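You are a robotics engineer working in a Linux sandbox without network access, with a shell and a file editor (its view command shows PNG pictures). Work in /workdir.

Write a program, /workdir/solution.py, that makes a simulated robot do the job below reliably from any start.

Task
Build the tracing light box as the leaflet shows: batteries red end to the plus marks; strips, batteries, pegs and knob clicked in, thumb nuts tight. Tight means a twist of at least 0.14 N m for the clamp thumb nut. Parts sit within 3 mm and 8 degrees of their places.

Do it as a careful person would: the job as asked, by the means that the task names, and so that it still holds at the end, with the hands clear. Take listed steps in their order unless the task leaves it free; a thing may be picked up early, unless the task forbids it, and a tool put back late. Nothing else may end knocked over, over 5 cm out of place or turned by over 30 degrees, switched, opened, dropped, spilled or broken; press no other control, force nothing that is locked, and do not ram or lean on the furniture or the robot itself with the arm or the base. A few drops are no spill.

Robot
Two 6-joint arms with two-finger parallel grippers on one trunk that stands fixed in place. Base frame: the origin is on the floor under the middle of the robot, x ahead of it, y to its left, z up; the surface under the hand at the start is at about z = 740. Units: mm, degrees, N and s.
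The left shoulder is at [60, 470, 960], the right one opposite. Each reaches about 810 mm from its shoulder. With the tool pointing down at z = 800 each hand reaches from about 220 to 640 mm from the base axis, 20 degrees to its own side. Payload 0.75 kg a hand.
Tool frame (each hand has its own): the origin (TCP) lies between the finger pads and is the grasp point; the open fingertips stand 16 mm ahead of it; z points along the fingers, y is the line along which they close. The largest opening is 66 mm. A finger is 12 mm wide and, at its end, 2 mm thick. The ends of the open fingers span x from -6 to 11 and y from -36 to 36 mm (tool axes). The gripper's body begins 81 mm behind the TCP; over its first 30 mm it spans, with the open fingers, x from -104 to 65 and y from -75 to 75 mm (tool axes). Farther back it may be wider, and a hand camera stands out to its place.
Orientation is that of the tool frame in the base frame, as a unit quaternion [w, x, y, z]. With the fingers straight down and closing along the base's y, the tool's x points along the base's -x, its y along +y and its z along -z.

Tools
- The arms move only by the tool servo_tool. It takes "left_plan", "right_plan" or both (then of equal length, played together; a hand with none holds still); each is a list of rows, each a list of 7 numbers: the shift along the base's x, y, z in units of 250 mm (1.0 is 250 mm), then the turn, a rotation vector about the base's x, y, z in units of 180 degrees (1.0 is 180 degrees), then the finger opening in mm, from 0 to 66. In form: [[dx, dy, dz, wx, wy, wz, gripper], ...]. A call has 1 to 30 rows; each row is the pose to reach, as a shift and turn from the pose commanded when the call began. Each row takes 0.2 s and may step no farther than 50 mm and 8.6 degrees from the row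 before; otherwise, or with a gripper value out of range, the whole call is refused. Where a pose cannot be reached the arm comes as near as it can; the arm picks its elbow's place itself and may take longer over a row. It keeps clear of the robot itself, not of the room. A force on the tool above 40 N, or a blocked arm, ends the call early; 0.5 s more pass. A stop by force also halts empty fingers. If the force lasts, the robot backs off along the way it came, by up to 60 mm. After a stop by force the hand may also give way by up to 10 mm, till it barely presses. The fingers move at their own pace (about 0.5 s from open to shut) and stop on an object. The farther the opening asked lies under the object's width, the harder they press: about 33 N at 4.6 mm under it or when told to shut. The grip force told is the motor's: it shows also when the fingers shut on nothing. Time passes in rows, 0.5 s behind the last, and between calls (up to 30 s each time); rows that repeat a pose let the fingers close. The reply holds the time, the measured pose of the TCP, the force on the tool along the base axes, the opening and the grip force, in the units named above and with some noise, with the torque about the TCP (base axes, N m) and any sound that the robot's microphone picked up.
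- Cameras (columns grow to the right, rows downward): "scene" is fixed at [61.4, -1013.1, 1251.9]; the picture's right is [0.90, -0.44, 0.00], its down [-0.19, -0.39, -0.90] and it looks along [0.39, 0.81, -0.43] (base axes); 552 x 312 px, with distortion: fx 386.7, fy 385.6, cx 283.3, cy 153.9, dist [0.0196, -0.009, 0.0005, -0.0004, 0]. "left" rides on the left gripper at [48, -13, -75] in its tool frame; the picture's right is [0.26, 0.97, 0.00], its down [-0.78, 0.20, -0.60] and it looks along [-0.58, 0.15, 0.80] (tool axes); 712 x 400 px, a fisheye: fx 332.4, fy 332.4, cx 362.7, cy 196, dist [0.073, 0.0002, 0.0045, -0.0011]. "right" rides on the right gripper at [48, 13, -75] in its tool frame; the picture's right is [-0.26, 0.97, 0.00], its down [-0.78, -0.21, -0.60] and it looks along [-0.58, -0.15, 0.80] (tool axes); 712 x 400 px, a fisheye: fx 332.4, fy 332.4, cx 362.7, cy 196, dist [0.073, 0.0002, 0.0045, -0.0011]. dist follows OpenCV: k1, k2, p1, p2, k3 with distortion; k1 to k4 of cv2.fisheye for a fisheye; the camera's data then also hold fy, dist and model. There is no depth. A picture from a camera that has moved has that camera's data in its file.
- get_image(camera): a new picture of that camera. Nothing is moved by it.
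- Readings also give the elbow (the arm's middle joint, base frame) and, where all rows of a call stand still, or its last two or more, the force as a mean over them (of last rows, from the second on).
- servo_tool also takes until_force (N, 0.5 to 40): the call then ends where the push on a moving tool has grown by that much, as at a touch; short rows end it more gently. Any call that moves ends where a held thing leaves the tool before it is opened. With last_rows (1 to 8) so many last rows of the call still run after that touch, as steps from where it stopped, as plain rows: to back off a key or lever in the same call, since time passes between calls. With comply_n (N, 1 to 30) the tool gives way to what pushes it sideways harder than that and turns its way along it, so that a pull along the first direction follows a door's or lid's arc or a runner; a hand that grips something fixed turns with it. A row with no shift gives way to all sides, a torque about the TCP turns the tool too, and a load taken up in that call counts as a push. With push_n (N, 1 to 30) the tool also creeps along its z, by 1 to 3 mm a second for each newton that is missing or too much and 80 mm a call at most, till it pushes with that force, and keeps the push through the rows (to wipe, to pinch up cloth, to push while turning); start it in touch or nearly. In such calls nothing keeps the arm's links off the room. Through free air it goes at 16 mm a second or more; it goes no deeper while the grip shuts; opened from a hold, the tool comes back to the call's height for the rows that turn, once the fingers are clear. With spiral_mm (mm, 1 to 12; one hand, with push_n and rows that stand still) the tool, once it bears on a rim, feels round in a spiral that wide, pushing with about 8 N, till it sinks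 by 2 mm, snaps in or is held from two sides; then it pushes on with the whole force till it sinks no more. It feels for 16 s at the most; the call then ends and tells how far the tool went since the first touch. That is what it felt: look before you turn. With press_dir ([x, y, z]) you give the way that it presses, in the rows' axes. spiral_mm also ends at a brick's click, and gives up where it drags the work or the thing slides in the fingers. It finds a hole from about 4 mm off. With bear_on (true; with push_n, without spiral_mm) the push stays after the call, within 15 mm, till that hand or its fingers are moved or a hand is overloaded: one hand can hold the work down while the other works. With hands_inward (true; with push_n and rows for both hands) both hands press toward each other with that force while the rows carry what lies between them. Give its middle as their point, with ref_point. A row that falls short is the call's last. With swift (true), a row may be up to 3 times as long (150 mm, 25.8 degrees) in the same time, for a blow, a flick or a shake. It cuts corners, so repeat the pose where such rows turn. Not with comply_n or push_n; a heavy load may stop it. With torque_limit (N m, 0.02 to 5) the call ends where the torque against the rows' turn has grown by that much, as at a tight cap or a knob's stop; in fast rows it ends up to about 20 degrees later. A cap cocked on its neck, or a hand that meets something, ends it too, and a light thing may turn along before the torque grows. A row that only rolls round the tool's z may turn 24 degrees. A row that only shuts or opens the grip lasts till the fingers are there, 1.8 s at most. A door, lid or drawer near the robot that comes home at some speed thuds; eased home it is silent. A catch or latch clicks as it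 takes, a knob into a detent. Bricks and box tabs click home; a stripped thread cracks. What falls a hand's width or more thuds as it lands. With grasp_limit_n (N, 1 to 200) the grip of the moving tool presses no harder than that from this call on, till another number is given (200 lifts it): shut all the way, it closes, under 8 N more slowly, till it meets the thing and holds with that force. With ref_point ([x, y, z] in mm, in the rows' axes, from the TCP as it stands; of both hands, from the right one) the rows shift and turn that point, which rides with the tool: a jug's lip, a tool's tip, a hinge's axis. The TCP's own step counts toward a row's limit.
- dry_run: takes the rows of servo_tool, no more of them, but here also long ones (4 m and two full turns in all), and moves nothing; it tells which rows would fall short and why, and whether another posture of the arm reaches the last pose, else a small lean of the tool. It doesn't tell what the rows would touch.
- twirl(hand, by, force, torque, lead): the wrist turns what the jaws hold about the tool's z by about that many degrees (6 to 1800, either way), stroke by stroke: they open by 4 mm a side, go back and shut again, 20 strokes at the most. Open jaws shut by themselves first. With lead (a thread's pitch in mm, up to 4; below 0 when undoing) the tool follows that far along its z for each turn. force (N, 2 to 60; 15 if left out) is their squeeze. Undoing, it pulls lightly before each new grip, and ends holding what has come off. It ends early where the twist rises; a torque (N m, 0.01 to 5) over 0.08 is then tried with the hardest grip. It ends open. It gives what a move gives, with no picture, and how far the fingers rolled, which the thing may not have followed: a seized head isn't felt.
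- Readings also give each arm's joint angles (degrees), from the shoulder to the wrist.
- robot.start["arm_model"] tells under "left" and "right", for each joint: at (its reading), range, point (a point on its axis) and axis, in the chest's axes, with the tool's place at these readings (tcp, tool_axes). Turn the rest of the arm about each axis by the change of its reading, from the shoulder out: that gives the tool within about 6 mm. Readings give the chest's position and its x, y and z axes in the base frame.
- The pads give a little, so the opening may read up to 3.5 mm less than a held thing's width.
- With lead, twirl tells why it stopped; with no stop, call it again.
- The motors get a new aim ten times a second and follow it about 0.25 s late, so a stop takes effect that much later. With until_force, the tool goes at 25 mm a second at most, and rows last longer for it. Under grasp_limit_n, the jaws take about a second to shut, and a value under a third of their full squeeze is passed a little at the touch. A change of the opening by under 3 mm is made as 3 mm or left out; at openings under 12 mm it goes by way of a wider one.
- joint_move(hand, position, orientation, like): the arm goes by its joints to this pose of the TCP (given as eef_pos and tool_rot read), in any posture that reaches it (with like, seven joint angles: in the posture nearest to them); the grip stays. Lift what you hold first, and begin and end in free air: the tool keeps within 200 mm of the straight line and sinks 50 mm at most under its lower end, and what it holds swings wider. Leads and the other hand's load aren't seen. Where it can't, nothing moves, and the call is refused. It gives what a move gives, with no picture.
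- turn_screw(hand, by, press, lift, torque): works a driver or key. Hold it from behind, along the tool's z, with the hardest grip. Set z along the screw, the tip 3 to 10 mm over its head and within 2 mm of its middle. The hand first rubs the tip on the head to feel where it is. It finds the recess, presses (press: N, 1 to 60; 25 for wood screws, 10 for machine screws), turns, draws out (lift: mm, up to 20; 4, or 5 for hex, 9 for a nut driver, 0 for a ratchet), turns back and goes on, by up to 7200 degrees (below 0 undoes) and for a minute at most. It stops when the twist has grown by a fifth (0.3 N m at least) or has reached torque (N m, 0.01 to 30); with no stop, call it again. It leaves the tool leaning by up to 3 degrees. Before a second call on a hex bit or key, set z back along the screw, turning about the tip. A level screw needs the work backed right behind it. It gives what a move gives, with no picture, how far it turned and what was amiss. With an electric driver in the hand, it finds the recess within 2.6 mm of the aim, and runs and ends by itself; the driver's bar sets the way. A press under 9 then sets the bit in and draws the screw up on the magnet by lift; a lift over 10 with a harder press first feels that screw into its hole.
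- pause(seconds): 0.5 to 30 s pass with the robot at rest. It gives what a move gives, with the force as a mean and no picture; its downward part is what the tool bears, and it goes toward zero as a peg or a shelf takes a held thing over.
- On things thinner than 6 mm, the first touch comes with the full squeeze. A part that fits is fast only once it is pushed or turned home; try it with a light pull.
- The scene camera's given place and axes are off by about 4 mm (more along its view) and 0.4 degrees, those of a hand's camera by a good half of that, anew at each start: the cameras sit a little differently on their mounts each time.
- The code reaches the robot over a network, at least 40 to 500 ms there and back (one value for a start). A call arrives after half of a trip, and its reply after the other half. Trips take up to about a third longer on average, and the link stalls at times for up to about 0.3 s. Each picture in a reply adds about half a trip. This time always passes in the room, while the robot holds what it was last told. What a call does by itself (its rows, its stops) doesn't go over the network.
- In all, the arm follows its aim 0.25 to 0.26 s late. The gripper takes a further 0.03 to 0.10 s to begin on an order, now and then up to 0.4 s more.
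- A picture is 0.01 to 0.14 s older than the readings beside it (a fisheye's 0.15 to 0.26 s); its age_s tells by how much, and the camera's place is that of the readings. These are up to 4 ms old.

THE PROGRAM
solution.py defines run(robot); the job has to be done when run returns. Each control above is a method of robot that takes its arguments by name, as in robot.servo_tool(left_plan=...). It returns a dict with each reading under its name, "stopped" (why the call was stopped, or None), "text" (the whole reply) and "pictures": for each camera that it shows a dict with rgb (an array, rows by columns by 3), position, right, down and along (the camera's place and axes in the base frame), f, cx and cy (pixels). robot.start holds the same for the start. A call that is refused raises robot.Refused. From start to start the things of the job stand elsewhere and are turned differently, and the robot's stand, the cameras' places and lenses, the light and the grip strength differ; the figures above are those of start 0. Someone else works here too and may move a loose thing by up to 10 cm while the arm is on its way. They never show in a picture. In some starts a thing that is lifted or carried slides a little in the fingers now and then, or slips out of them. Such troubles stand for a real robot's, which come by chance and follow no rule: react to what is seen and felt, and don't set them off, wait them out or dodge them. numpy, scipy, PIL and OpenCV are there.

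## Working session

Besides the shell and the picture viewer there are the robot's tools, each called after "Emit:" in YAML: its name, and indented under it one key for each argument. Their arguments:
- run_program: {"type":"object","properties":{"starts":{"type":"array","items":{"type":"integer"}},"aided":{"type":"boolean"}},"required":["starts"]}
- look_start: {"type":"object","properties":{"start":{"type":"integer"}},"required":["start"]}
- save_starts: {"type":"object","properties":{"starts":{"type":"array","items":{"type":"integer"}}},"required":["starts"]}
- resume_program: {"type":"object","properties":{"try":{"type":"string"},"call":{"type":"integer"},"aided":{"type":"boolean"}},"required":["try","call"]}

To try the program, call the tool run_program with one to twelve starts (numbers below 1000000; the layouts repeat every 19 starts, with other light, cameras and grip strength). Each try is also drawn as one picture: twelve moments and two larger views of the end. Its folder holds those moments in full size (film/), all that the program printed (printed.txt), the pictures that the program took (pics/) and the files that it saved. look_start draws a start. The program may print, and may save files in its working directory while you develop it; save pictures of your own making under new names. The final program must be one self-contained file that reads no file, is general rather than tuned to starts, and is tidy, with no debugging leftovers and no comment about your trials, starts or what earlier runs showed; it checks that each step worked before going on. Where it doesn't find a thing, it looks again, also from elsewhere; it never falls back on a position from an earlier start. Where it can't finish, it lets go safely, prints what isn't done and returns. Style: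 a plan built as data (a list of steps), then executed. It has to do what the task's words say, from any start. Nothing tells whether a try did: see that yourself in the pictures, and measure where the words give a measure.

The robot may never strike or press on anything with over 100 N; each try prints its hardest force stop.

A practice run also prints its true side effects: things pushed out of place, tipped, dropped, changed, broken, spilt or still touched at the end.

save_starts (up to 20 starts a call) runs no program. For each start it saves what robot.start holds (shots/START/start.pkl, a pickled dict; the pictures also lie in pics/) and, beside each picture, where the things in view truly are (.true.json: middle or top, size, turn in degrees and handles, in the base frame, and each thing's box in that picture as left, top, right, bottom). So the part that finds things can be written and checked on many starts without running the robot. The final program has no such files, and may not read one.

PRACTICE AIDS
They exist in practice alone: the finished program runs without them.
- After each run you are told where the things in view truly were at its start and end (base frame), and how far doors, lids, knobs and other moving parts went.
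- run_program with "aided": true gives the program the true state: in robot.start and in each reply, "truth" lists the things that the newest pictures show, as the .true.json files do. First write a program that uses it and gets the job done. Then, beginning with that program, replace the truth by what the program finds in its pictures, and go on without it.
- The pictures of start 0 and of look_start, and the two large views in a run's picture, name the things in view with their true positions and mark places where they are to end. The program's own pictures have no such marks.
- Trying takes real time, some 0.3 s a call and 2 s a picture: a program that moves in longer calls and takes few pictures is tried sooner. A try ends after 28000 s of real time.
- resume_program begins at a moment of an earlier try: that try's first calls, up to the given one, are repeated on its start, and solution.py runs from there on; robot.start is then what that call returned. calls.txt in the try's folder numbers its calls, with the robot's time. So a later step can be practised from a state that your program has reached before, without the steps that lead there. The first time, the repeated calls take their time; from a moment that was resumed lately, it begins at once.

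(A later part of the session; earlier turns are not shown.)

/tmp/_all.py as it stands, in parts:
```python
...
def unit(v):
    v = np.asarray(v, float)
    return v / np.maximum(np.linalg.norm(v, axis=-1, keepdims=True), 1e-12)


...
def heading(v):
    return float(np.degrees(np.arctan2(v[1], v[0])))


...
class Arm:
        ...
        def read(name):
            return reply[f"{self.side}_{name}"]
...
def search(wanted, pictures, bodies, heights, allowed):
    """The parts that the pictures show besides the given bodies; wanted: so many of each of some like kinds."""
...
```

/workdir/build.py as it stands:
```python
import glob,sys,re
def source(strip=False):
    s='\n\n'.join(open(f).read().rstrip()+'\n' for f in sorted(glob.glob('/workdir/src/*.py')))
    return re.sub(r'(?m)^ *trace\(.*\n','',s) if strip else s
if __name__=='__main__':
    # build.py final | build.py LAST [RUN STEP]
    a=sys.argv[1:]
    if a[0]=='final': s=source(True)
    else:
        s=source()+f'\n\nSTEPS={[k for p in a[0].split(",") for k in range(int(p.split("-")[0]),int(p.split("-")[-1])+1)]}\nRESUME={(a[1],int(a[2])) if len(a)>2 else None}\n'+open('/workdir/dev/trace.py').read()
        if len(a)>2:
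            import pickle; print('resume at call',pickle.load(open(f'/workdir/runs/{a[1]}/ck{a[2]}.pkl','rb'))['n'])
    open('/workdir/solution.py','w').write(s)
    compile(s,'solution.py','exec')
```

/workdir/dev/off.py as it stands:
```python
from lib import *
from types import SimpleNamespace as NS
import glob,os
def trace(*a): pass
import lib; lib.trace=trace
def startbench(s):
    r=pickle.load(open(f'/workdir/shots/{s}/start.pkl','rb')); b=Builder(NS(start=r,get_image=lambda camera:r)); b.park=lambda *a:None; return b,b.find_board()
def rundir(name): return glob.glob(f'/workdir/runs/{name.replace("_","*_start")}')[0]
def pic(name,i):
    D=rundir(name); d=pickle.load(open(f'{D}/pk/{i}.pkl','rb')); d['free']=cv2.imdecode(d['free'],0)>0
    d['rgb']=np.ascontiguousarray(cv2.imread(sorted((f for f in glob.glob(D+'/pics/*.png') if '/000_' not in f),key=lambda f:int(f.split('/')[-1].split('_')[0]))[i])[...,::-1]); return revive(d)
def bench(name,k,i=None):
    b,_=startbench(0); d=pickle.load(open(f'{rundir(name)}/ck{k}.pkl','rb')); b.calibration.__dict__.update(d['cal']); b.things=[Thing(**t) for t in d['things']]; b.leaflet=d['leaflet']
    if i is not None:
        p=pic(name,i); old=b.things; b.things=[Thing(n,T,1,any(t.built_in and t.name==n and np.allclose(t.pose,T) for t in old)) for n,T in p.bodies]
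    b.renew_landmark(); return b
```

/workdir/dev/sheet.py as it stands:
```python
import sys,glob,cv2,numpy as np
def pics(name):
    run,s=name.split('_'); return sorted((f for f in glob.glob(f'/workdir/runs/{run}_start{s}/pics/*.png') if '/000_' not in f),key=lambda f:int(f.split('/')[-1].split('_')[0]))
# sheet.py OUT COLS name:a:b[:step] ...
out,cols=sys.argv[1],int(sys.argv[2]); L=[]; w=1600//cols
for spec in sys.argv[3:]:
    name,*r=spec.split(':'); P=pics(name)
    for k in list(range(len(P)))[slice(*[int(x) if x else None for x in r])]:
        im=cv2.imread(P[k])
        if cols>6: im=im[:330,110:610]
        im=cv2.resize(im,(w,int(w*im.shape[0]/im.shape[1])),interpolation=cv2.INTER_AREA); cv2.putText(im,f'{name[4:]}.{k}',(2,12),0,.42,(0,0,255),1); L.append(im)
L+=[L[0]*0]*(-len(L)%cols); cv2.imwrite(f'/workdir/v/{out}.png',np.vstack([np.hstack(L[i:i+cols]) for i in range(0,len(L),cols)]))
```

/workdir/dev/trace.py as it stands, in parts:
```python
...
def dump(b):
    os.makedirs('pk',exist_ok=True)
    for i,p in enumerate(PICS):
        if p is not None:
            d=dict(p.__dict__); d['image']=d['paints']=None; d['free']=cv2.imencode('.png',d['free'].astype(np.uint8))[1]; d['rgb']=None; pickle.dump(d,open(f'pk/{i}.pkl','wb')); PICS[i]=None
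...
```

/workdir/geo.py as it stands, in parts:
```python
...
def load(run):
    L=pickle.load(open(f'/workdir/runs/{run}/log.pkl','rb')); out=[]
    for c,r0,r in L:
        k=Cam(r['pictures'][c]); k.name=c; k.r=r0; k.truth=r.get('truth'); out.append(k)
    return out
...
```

View /workdir/v/a.png

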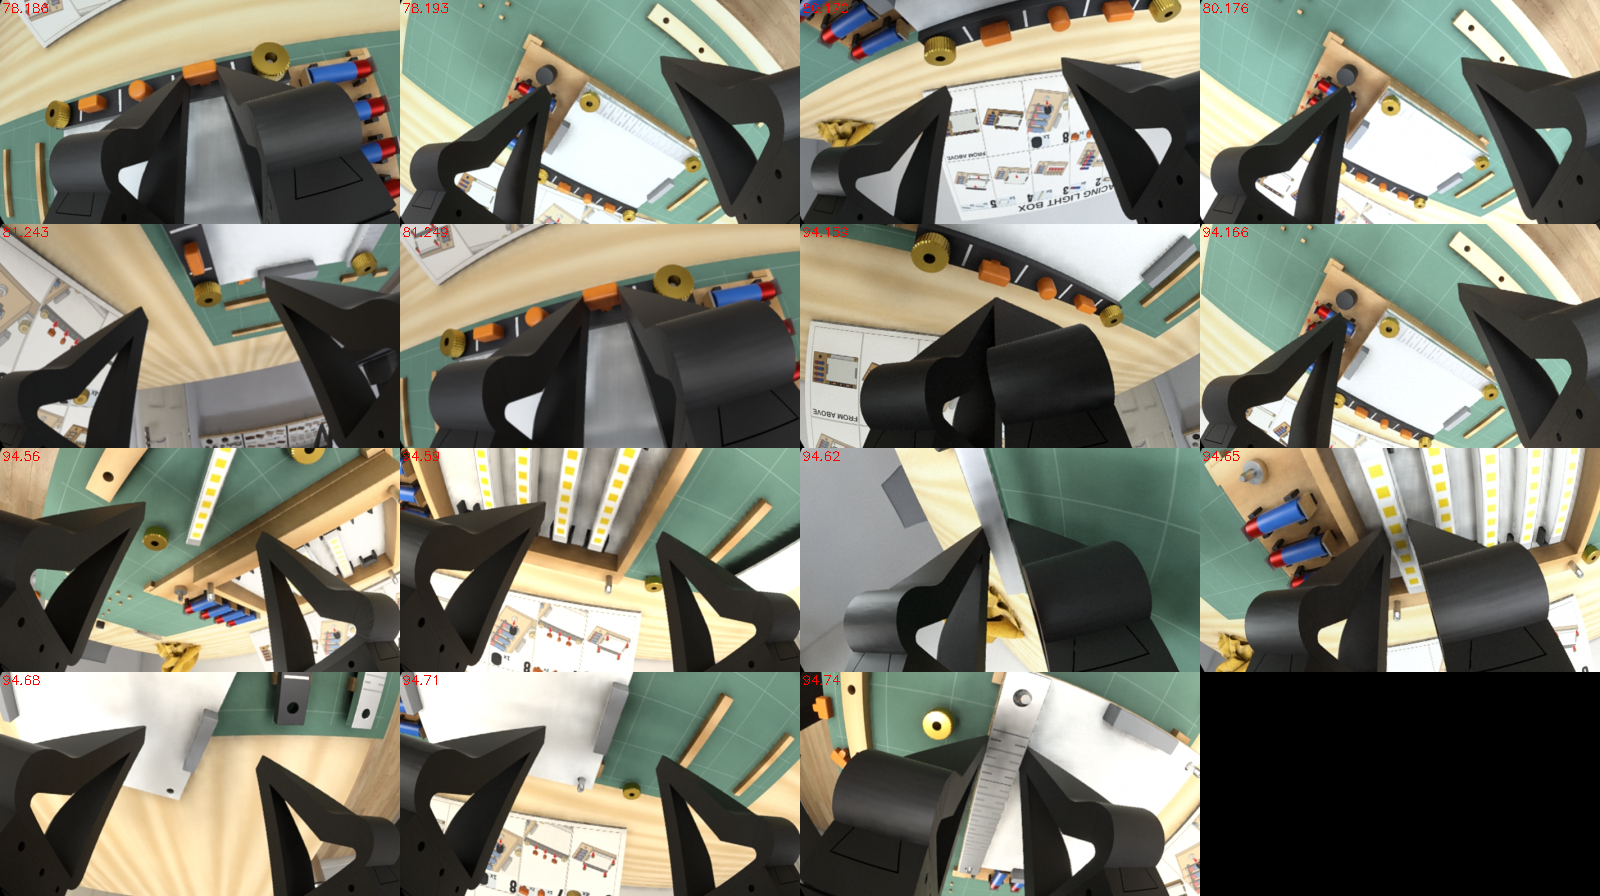

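View /workdir/v/b.png

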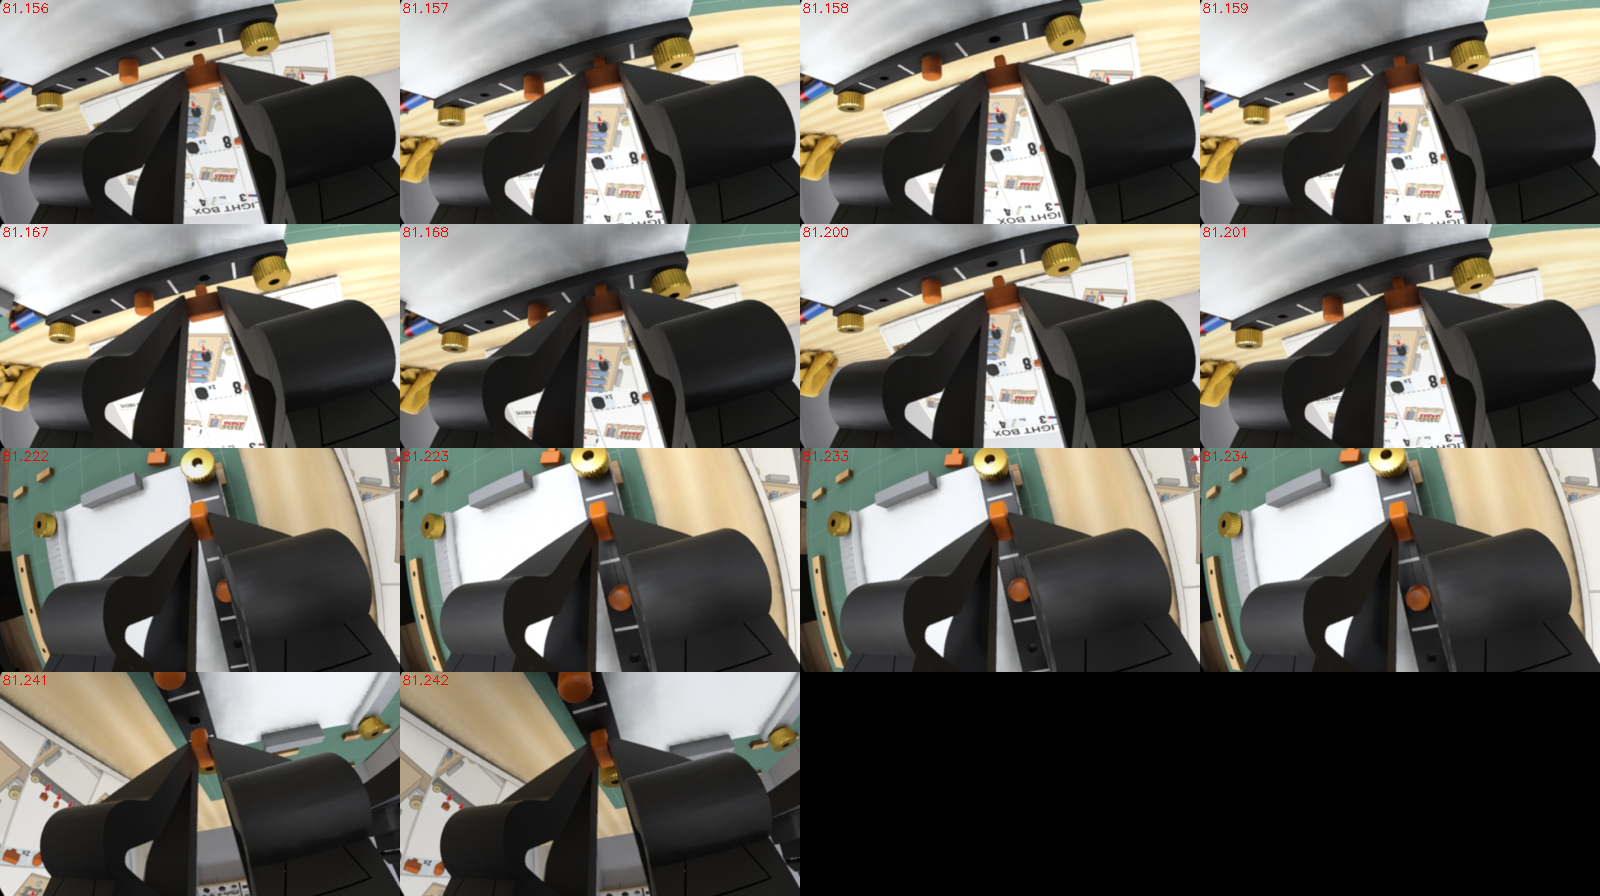

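```bash
cd /workdir; python build.py 0-23; python - <<'EOF'
import sys,cv2,numpy as np
sys.argv=['','x','3','041_94:0:1']; exec(open('/workdir/dev/sheet.py').read())
P=pics('041_81'); L=[]
for k in (156,157,158,159,160,161,162,163,164,165,166,167,168,169,200,201,202,203,204,205,223,225,227,234):
    im=cv2.imread(P[k])[45:195,280:440]; im=(255*(im/255.)**.7).astype(np.uint8); im=cv2.resize(im,None,fx=1.65,fy=1.65,interpolation=cv2.INTER_CUBIC); cv2.putText(im,str(k),(2,14),0,.5,(0,0,255),1); L.append(im)
cv2.imwrite('/workdir/v/a.png',np.vstack([np.hstack(L[i:i+6]) for i in range(0,24,6)]))
EOF
```

```text
(no output)
```

View /workdir/v/a.png

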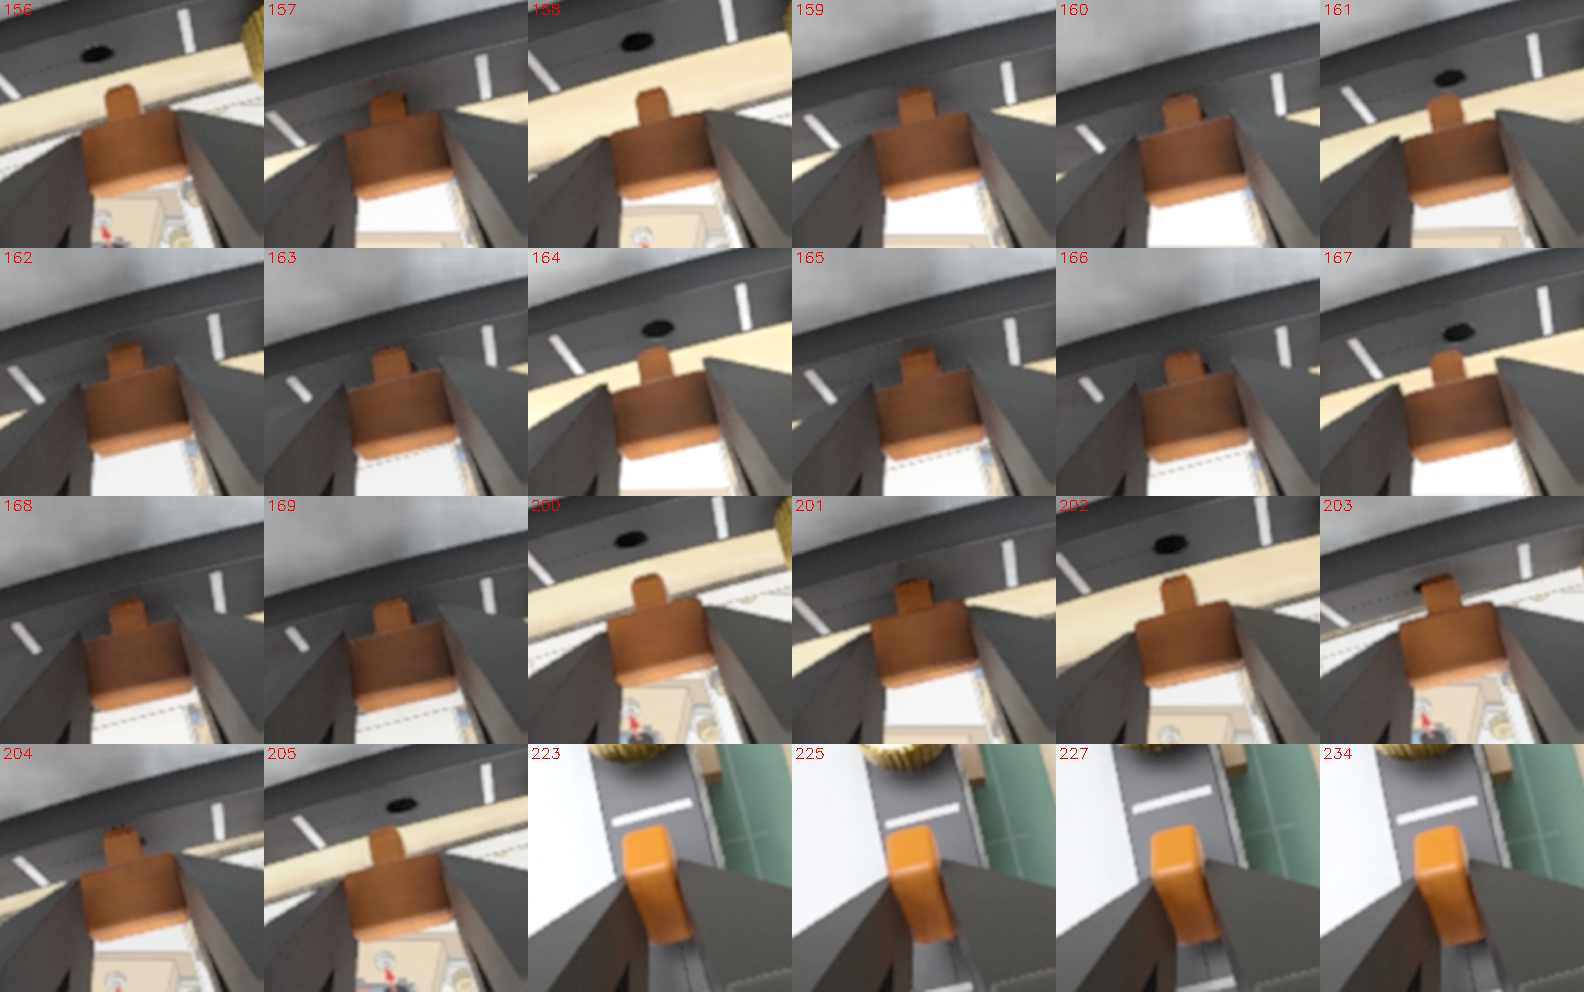

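Emit:
run_program:
  starts: [81]

```text
start 81: the program ran to its end; ended at 2535 s after 995 calls; force stops 0; side effects: none; picture: runs/042_start81/film.png
truly, at the start (base frame, mm): diffuser panel middle [499.0, 216.0, 765.0], turned 83.0 degrees; peg bar middle [385.0, 165.0, 761.0], turned -90.0 degrees; scale bar middle [325.0, 165.0, 761.0], turned -90.0 degrees; battery middle [306.0, -417.0, 756.0], turned 71.0 degrees; battery middle [623.0, -502.0, 747.0], turned 68.0 degrees; battery middle [547.0, -276.0, 756.0], turned -4.0 degrees; battery middle [529.0, -551.0, 747.0], turned -15.0 degrees; led strip middle [493.0, -414.0, 755.0], turned -91.0 degrees; led strip middle [616.0, -354.0, 755.0], turned 72.0 degrees; led strip middle [473.0, -366.0, 755.0], turned -111.0 degrees; led strip middle [338.0, -528.0, 746.0], turned -38.0 degrees; led strip middle [530.0, -445.0, 755.0], turned -90.0 degrees; clamp thumb nut middle [382.0, -31.0, 755.0], turned -106.0 degrees; clamp thumb nut middle [298.0, -69.0, 755.0], turned -33.0 degrees; clamp thumb nut middle [619.0, -90.0, 749.0], turned -142.0 degrees; clamp thumb nut middle [288.0, -245.0, 755.0], turned 79.0 degrees
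truly, at the end (base frame, mm): diffuser panel middle [508.0, -65.0, 787.0], turned 88.0 degrees; peg bar middle [577.0, -67.0, 786.0], turned -92.0 degrees; scale bar middle [438.0, -63.0, 786.0], turned -92.0 degrees; battery middle [477.0, -199.0, 770.0], turned -91.0 degrees; battery middle [507.0, -200.0, 770.0], turned -92.0 degrees; battery middle [537.0, -201.0, 770.0], turned -91.0 degrees; battery middle [567.0, -202.0, 770.0], turned -92.0 degrees; clamp thumb nut middle [574.0, -145.0, 796.0], turned -28.0 degrees; clamp thumb nut middle [578.0, 11.0, 796.0], turned 176.0 degrees; clamp thumb nut middle [436.0, -141.0, 796.0], turned 106.0 degrees; clamp thumb nut middle [440.0, 15.0, 796.0], turned 43.0 degrees; flat peg middle [578.0, -27.0, 792.0], turned 89.0 degrees; round peg middle [577.0, -67.0, 793.0], turned -16.0 degrees; dimmer knob middle [444.0, -198.0, 773.0], turned -64.0 degrees; light box project board middle [447.0, -103.0, 749.0], turned -92.0 degrees; light box case middle [506.0, -107.0, 773.0], turned -92.0 degrees
done
```

```bash
cd /workdir; ./lg 042_81 18 20 | cut -c1-140; grep -h "TROUBLE" runs/042_start81/log.txt
```

```text
1788#691 ===== 18 click in the round peg
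1788#691 move round peg [-212.7 -115.9 5.9] t90 w1.30 right c8.6 tilt10/0 w12.0 j25/25 tip[0. -1. 0.] LAY[-40. -337.] t90 lean0 on7
1799#694 refit round peg [-203.5 -109.9 5.1] t91 w1.28 p149 m0.63
1799#694 move round peg [-203.5 -109.9 5.1] t91 w1.28 right c7.9 tilt1/0 w12.0 j25/25 tip[0. -2.5 0. ] LAY[-40. -337.] t90 lean0 on7
1803#696 refit round peg [-203.4 -110.1 5.5] t91 w1.31 p150 m0.57
1808#698 miss [-0.9 0.6 -1.1]
1818#702 held 0.42 [-0.5 -0.1 1.9 0. 4. 0.1] p151 m0.78 o 10.3
1828#708 refit round peg [-40.6 -336.3 5.4] t91 w1.27 p152 m0.79
1828#708 move round peg [-40.6 -336.3 5.4] t91 w1.27 right c7.7 tilt51/40 w12.0 j25/25 tip[0. 0.3 0.4]
1834#710 refit round peg [-40.7 -336.3 5.8] t91 w1.27 p153 m0.73
1841#713 miss [1.4 0.9 0.8]
1853#718 held 0.67 [0.1 -0.1 1.1 0. 3.1 -0. ] p154 m0.55 o 10.3
1858#720 feel 0 [-0.7 -1.2 6.8] F1 10.3
1864#721 feel 3 [-0.2 -2.1 6.5] F2 10.3
1870#722 feel 4 [-0.4 -0.1 6.2] F2 10.3
1876#723 feel 5 [-1.3 0.6 5.7] F3 9.9
1876#724 held 0.52 [-0.7 -0.5 0.8 0. 11.9 -0.1] SLID p155 m0.56 o 9.9
1876#724 astray [0.6 7.6 12.1]
1879#726 held 0.68 [1.1 0.5 -3.1 0. 6. -0. ] SLID p156 m0.57 o 9.9
1885#728 feel 0 [-0.2 -0.6 6.9] F1 9.9
1891#729 feel 3 [-0.5 -1.5 5.7] F0 9.9
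1897#730 feel 4 [-0.5 -1.4 5.3] F1 9.9
1903#731 feel 5 [0.1 0.2 4.7] F2 9.9
1903#732 held 0.59 [-0.8 -0. 0.5 -0. 0.8 0.1] p157 m0.65 o 9.9
1908#733 push 8 [-0.4 -0.5 4.8] F6 9.9
1911#734 push 13 [-0.3 -0.8 3.6] F12 9.9
1915#735 > heard: snap
1915#735 push 19 [-0.5 -2.3 -0.1] F19 9.9
1923#741 inspect [0.6 0.4 0.3] w1.30 f0.62 p158 m0.57
1923#741 ===== 19 click in flat peg 1
1923#741 move flat peg [-216.8 68.7 1.8] t91 w1.25 right c12.0 tilt1/0 w18.0 j31/31 tip[0.5 0. 0. ] LAY[-40. -337.] t90 lean0 on10
1934#744 refit flat peg [-216.8 69.5 3.5] t90 w1.30 p159 m0.60
1939#746 miss [-0.6 1.1 -1. ]
1949#750 held 0.51 [-0.2 -0.1 0.9 -0.1 -1.5 -0. ] p160 m0.78 o 16.7
1960#756 refit flat peg [-40.4 -338. 3.3] t90 w1.32 p161 m0.79
1960#756 move flat peg [-40.4 -338. 3.3] t90 w1.32 right c9.5 tilt50/40 w18.0 j31/31 tip[1.3 0. 1.5]
1965#758 refit flat peg [-41. -337.6 3.4] t90 w1.21 p162 m0.76
1971#760 miss [1.4 -0.4 -0.8]
1984#765 held 0.56 [-0.5 -0.1 1.2 -0. 1.4 0.1] p163 m0.70 o 16.7
1989#767 feel 0 [1. -0.4 6.5] F0 16.7
1995#768 feel 3 [-0.1 -1.2 5.1] F1 16.7
2001#769 feel 4 [0.3 -0.7 4.5] F2 16.7
2007#770 feel 5 [0.2 -0.9 4.3] F2 16.7
2007#771 held 0.50 [-0.6 -0. 0.9 -0. -0.6 0.1] p164 m0.69 o 16.7
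2011#772 push 8 [0.8 -0.6 3.9] F5 16.7
2015#773 push 13 [-0.4 -0.5 2.1] F10 16.7
2018#774 push 19 [-0.4 -0.6 0.8] F15 16.7
2027#780 inspect [1.2 4. 10.2] w1.36 f0.75 p165 m0.63
2034#782 inspect [1.3 4.2 11.2] w1.24 f0.67 p166 m0.61
2043#785 inspect [2.2 3.9 4.9] w1.22 f0.55 p167 m0.75
2057#790 push 9 [0.2 -4.8 0.5] F10 0.0
2061#791 push 15 [-0.6 -4.9 -1.1] F13 0.0
2064#792 > heard: snap
2064#792 push 21 [-1.3 -5.1 -2.9] F20 0.0
2073#798 inspect [0.4 0.1 3. ] w1.38 f0.77 p169 m0.68
2073#798 ===== 20 click in flat peg 2
2073#798 move flat peg [30.7 119.4 3.5] t90 w1.11 left c14.5 tilt20/2 w18.0 j31/25 tip[0.5 0. -0.2] LAY[-200. 119.] t90 lean18 on9
2086#801 refit flat peg [30.8 119.6 3.3] t91 w1.33 p170 m0.58
2104#809 miss [0.6 -0.3 -0.9]
2113#813 held 0.55 [0.6 -0.1 0.5 -0. 5.4 -0.2] p171 m0.73 o 16.7
2126#820 refit flat peg [-200.5 119.8 3.2] t90 w1.34 p172 m0.66
2126#820 move flat peg [-200.5 119.8 3.2] t90 w1.34 right c9.5 tilt40/50 w18.0 j31/31 tip[1.5 0. 1.3]
2140#823 refit flat peg [-200.5 119.8 3.2] t90 w-0.27 AMB p173 m0.63
2140#823 relocate flat peg [-200.5 119.8 3.2] t90 w-0.27 AMB p173 m0.63 False
2144#825 refit flat peg [-200.5 119.8 3.2] t90 w-0.27 AMB p174 m0.76
2144#825 relocate flat peg [-200.5 119.8 3.2] t90 w-0.27 AMB p174 m0.76 False
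2147#827 refit flat peg [-200.5 119.8 3.2] t90 w-0.27 AMB p175 m0.75
2147#827 relocate flat peg [-200.5 119.8 3.2] t90 w-0.27 AMB p175 m0.75 False
2147#827 TROUBLE the flat peg is not where it was
2203#852 NOREG p186 0.00 n0
2206#854 NOREG p187 0.00 n0
2209#856 stock missing [{'flat peg': 1}] weak []
2260#878 stock missing [] weak []
2260#878 move flat peg [-136.6 49.9 4.1] t90 w1.16 right c10.9 tilt0/0 w18.0 j31/31 tip[1. 0. 0.] LAY[-32. -385.] t90 lean0 on9
2268#880 refit flat peg [-137. 50.4 3.1] t90 w1.21 p199 m0.66
2281#886 miss [0.5 1.2 0.5]
2291#890 held 0.56 [-0.2 -0.3 -0.5 -0. 3.4 0.2] p200 m0.56 o 16.7
2301#896 refit flat peg [-31.3 -386.8 3.5] t90 w1.34 p201 m0.56
2301#896 move flat peg [-31.3 -386.8 3.5] t90 w1.34 right c9.1 tilt50/40 w18.0 j31/31 tip[1.3 0. 1.5]
2313#899 refit flat peg [-31.4 -387. 3.4] t90 w1.26 p202 m0.69
2318#901 miss [1. 0.3 -0.7]
2330#906 held 0.55 [-0. -0. 1. -0.1 0.7 0.1] p203 m0.61 o 16.7
2335#908 feel 0 [-0. -1.4 6.9] F1 16.7
2341#909 feel 3 [-1.7 -0.6 4.4] F1 16.7
2347#910 feel 3 [-0.7 -0.5 3.8] F1 16.7
2353#911 feel 4 [1.3 -0.1 3.4] F2 16.7
2353#912 held 0.52 [-1. -0.2 0.8 -0. -1.9 0. ] p204 m0.60 o 16.7
2357#913 push 8 [0.2 -0.6 2.3] F4 16.7
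2361#914 push 13 [-0.5 -0.6 1. ] F8 16.7
2364#915 push 19 [-0.9 -1. -0.1] F15 16.7
2373#921 inspect [1. 3.4 10.1] w1.34 f0.72 p205 m0.67
2382#924 inspect [2.5 4.7 11.6] w1.26 f0.67 p206 m0.55
2390#927 inspect [2.5 4.7 11. ] w1.18 f0.59 p207 m0.63
2390#927 TROUBLE the flat peg does not sit in its place
2396#929 refit flat peg [67.4 -40.4 51.2] t7 w1.18 p208 m0.63
2396#929 move flat peg [67.4 -40.4 51.2] t7 w1.18 right c1.8 tilt17/10 w18.0 j31/31 tip[0.4 0. -2.5]
2400#931 refit flat peg [66.9 -39.9 52.3] t10 w1.32 p209 m0.66
2406#933 miss [-0.1 1.6 0.5]
2412#937 held 0.57 [-1.9 0.1 4.7 -0.4 2.8 1.4] SLID p210 m0.67 o 17.1
2416#939 feel 0 [-0.1 -0.5 4.6] F-1 17.1
2418#940 feel 0 [-0. -0.5 4.1] F0 17.1
2425#941 feel 3 [-0.1 -0.6 4.2] F-0 17.1
2431#942 feel 4 [-0.3 -0.4 3. ] F-1 17.1
2431#943 held 0.63 [-0.3 -0.1 -0.1 0. -3.6 0. ] p211 m0.65 o 17.1
2435#944 push 8 [0.3 -0.5 2.8] F3 17.1
2439#945 > heard: snap
2439#945 push 13 [0.3 -0.3 -2.2] F9 16.7
2447#951 inspect [1.6 1.4 5.1] w1.25 f0.62 p212 m0.68
605#272 TROUBLE the panel slipped out of the fingers
1530#601 TROUBLE the nut slipped out of the fingers
2147#827 TROUBLE the flat peg is not where it was
2390#927 TROUBLE the flat peg does not sit in its place
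```

```bash
cd /workdir; cat > /tmp/t31.py <<'EOF'
import glob,re,collections,pickle,numpy as np
from off import *
rows=[]
for f in sorted(glob.glob('/workdir/runs/0[34]*/log.txt')):
    run=f.split('/')[3]
    if int(run[:3]) not in (30,34,37,42): continue
    step=-1; cur=None
    for l in open(f):
        m=re.search(r'===== (\d+)',l)
        if m: step=int(m[1]); cur=None; continue
        if step not in (18,19,20): continue
        m=re.search(r' move (\w+ peg).* (left|right) c([\d.]+) tilt(\d+)/(\d+) w([\d.]+) .*tip(\[.*?\])(.*)',l)
        if m:
            cur=None if 'LAY' in m[8] else dict(run=run,step=step,name=m[1],arm=m[2],tilt=(int(m[4]),int(m[5])),w=float(m[6]),tip=m[7],ev='',held=[],feel=[])
            if cur: rows.append(cur)
            continue
        if cur is None: continue
        if ' held ' in l:
            m=re.search(r'held ([\d.]+) \[(.*?)\].*p(\d+) m',l)
            if m: cur['held'].append((int(m[3]),np.array(m[2].split(),float)))
        if ' astray' in l: cur['ev']+='a'
        if 'snap' in l: cur['ev']+='S'
        if 'inspect' in l: cur['ev']+='i'
        if 'TROUBLE' in l: cur['ev']+='T'; cur=None
G=collections.defaultdict(list)
for r in rows:
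    if not r['held']: continue
    p=pickle.load(open(f"/workdir/runs/{r['run']}/pk/{r['held'][0][0]}.pkl",'rb')); T=p['held'][1]; v=p['pose'][:3,3]-T[:3,3]
    el=np.degrees(np.arcsin(unit(v)[2])); az=heading(v); r['el']=el; r['az']=az
    G[(r['name'],r['w'],'low' if el<35 else 'high', 'near' if abs(az)>90 else 'far', 'steep' if r['tilt'][1]>33 else 'upright')].append(r)
for k,v in sorted(G.items()): print(k,len(v),'el %.0f'%np.median([r['el'] for r in v]),' '.join(r['ev'] for r in v))
pickle.dump(rows,open('/tmp/pegs.pkl','wb'))
EOF
./py /tmp/t31.py
```

```text
('flat peg', 18.0, 'high', 'near', 'steep') 19 el 65 aT Si Si Si iSi Si Si Si Si Si Si Si iSi Si Si Si Si Si Si
('flat peg', 18.0, 'high', 'near', 'upright') 2 el 54 iiSi Si
('flat peg', 18.0, 'low', 'near', 'steep') 28 el 22 iSi aiSi Si Si Si aaaiiiT iSi iSi Si Si Si aaaiSi Si Si Si iiiiiiiT iSi Si Si aT aiSi iSi Si iSi aSi Si iiiSi iiiT
('round peg', 12.0, 'high', 'far', 'steep') 6 el 60 iSi iSi aSi iSi T iSi
('round peg', 12.0, 'high', 'near', 'upright') 2 el 54 Si Si
('round peg', 12.0, 'low', 'near', 'steep') 16 el 20 Si Si Si Si Si Si Si Si Si Si Si Si Si Si Si aSi
```

```bash
cd /workdir && cp bak/solution_041.py solution.py && cmp bak/solution_041.py solution.py && wc -l solution.py && grep -nE "open\(|imwrite|pickle|np\.load|imread|truth|TODO|debug|trace" solution.py | head -20; head -60 solution.py
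```

```text
2681 solution.py
1760:        if arm.held is None and arm.opening > 60 and np.trace(spread[:3, :3]) > 0.03:
1951:    return max(twins(kind, T), key=lambda twin: np.trace(twin[:3, :3].T @ like[:3, :3]))
"""Builds the tracing light box in the leaflet's order.

The board and the parts are found by fitting their shapes to the hand cameras' pictures; each picture of the board
also corrects what is known of the arms' errors. A part is taken with a grip that suits its place, if need be after
being laid down another way, felt into its guides, pressed until it clicks, and looked at. The plan is at the end.
"""

import itertools
from contextlib import suppress
from copy import copy
from dataclasses import dataclass, field, replace
from functools import cache

import cv2
import numpy as np
from scipy import ndimage
from scipy.spatial import ConvexHull
from scipy.spatial.transform import Rotation

# ----------------------------------------------------------------------------------------------
# Rigid motions (4 x 4 matrices; mm and degrees)
# ----------------------------------------------------------------------------------------------

X, Y, Z = np.eye(3)
COMPASS = np.array([(np.cos(a), np.sin(a), 0) for a in np.arange(8) * np.pi / 4])


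class Trouble(Exception):
    """A step did not work out."""


def norm(v):
    return float(np.linalg.norm(v))


def ramp(value, zero, one):
    return np.clip((value - zero) / (one - zero), 0, 1)


def unit(v):
    v = np.asarray(v, float)
    return v / np.maximum(np.linalg.norm(v, axis=-1, keepdims=True), 1e-12)


def rot(axis, degrees):
    return turn_matrix(unit(axis) * degrees)


def turn_matrix(vector):
    return cv2.Rodrigues(np.radians(np.asarray(vector, float)))[0]


def turn_vector(matrix):
    return np.degrees(Rotation.from_matrix(matrix[:3, :3]).as_rotvec())


def pose(place=(0, 0, 0), axes=np.eye(3)):
    T = np.eye(4)
    T[:3, :3], T[:3, 3] = axes, place
    return T
```

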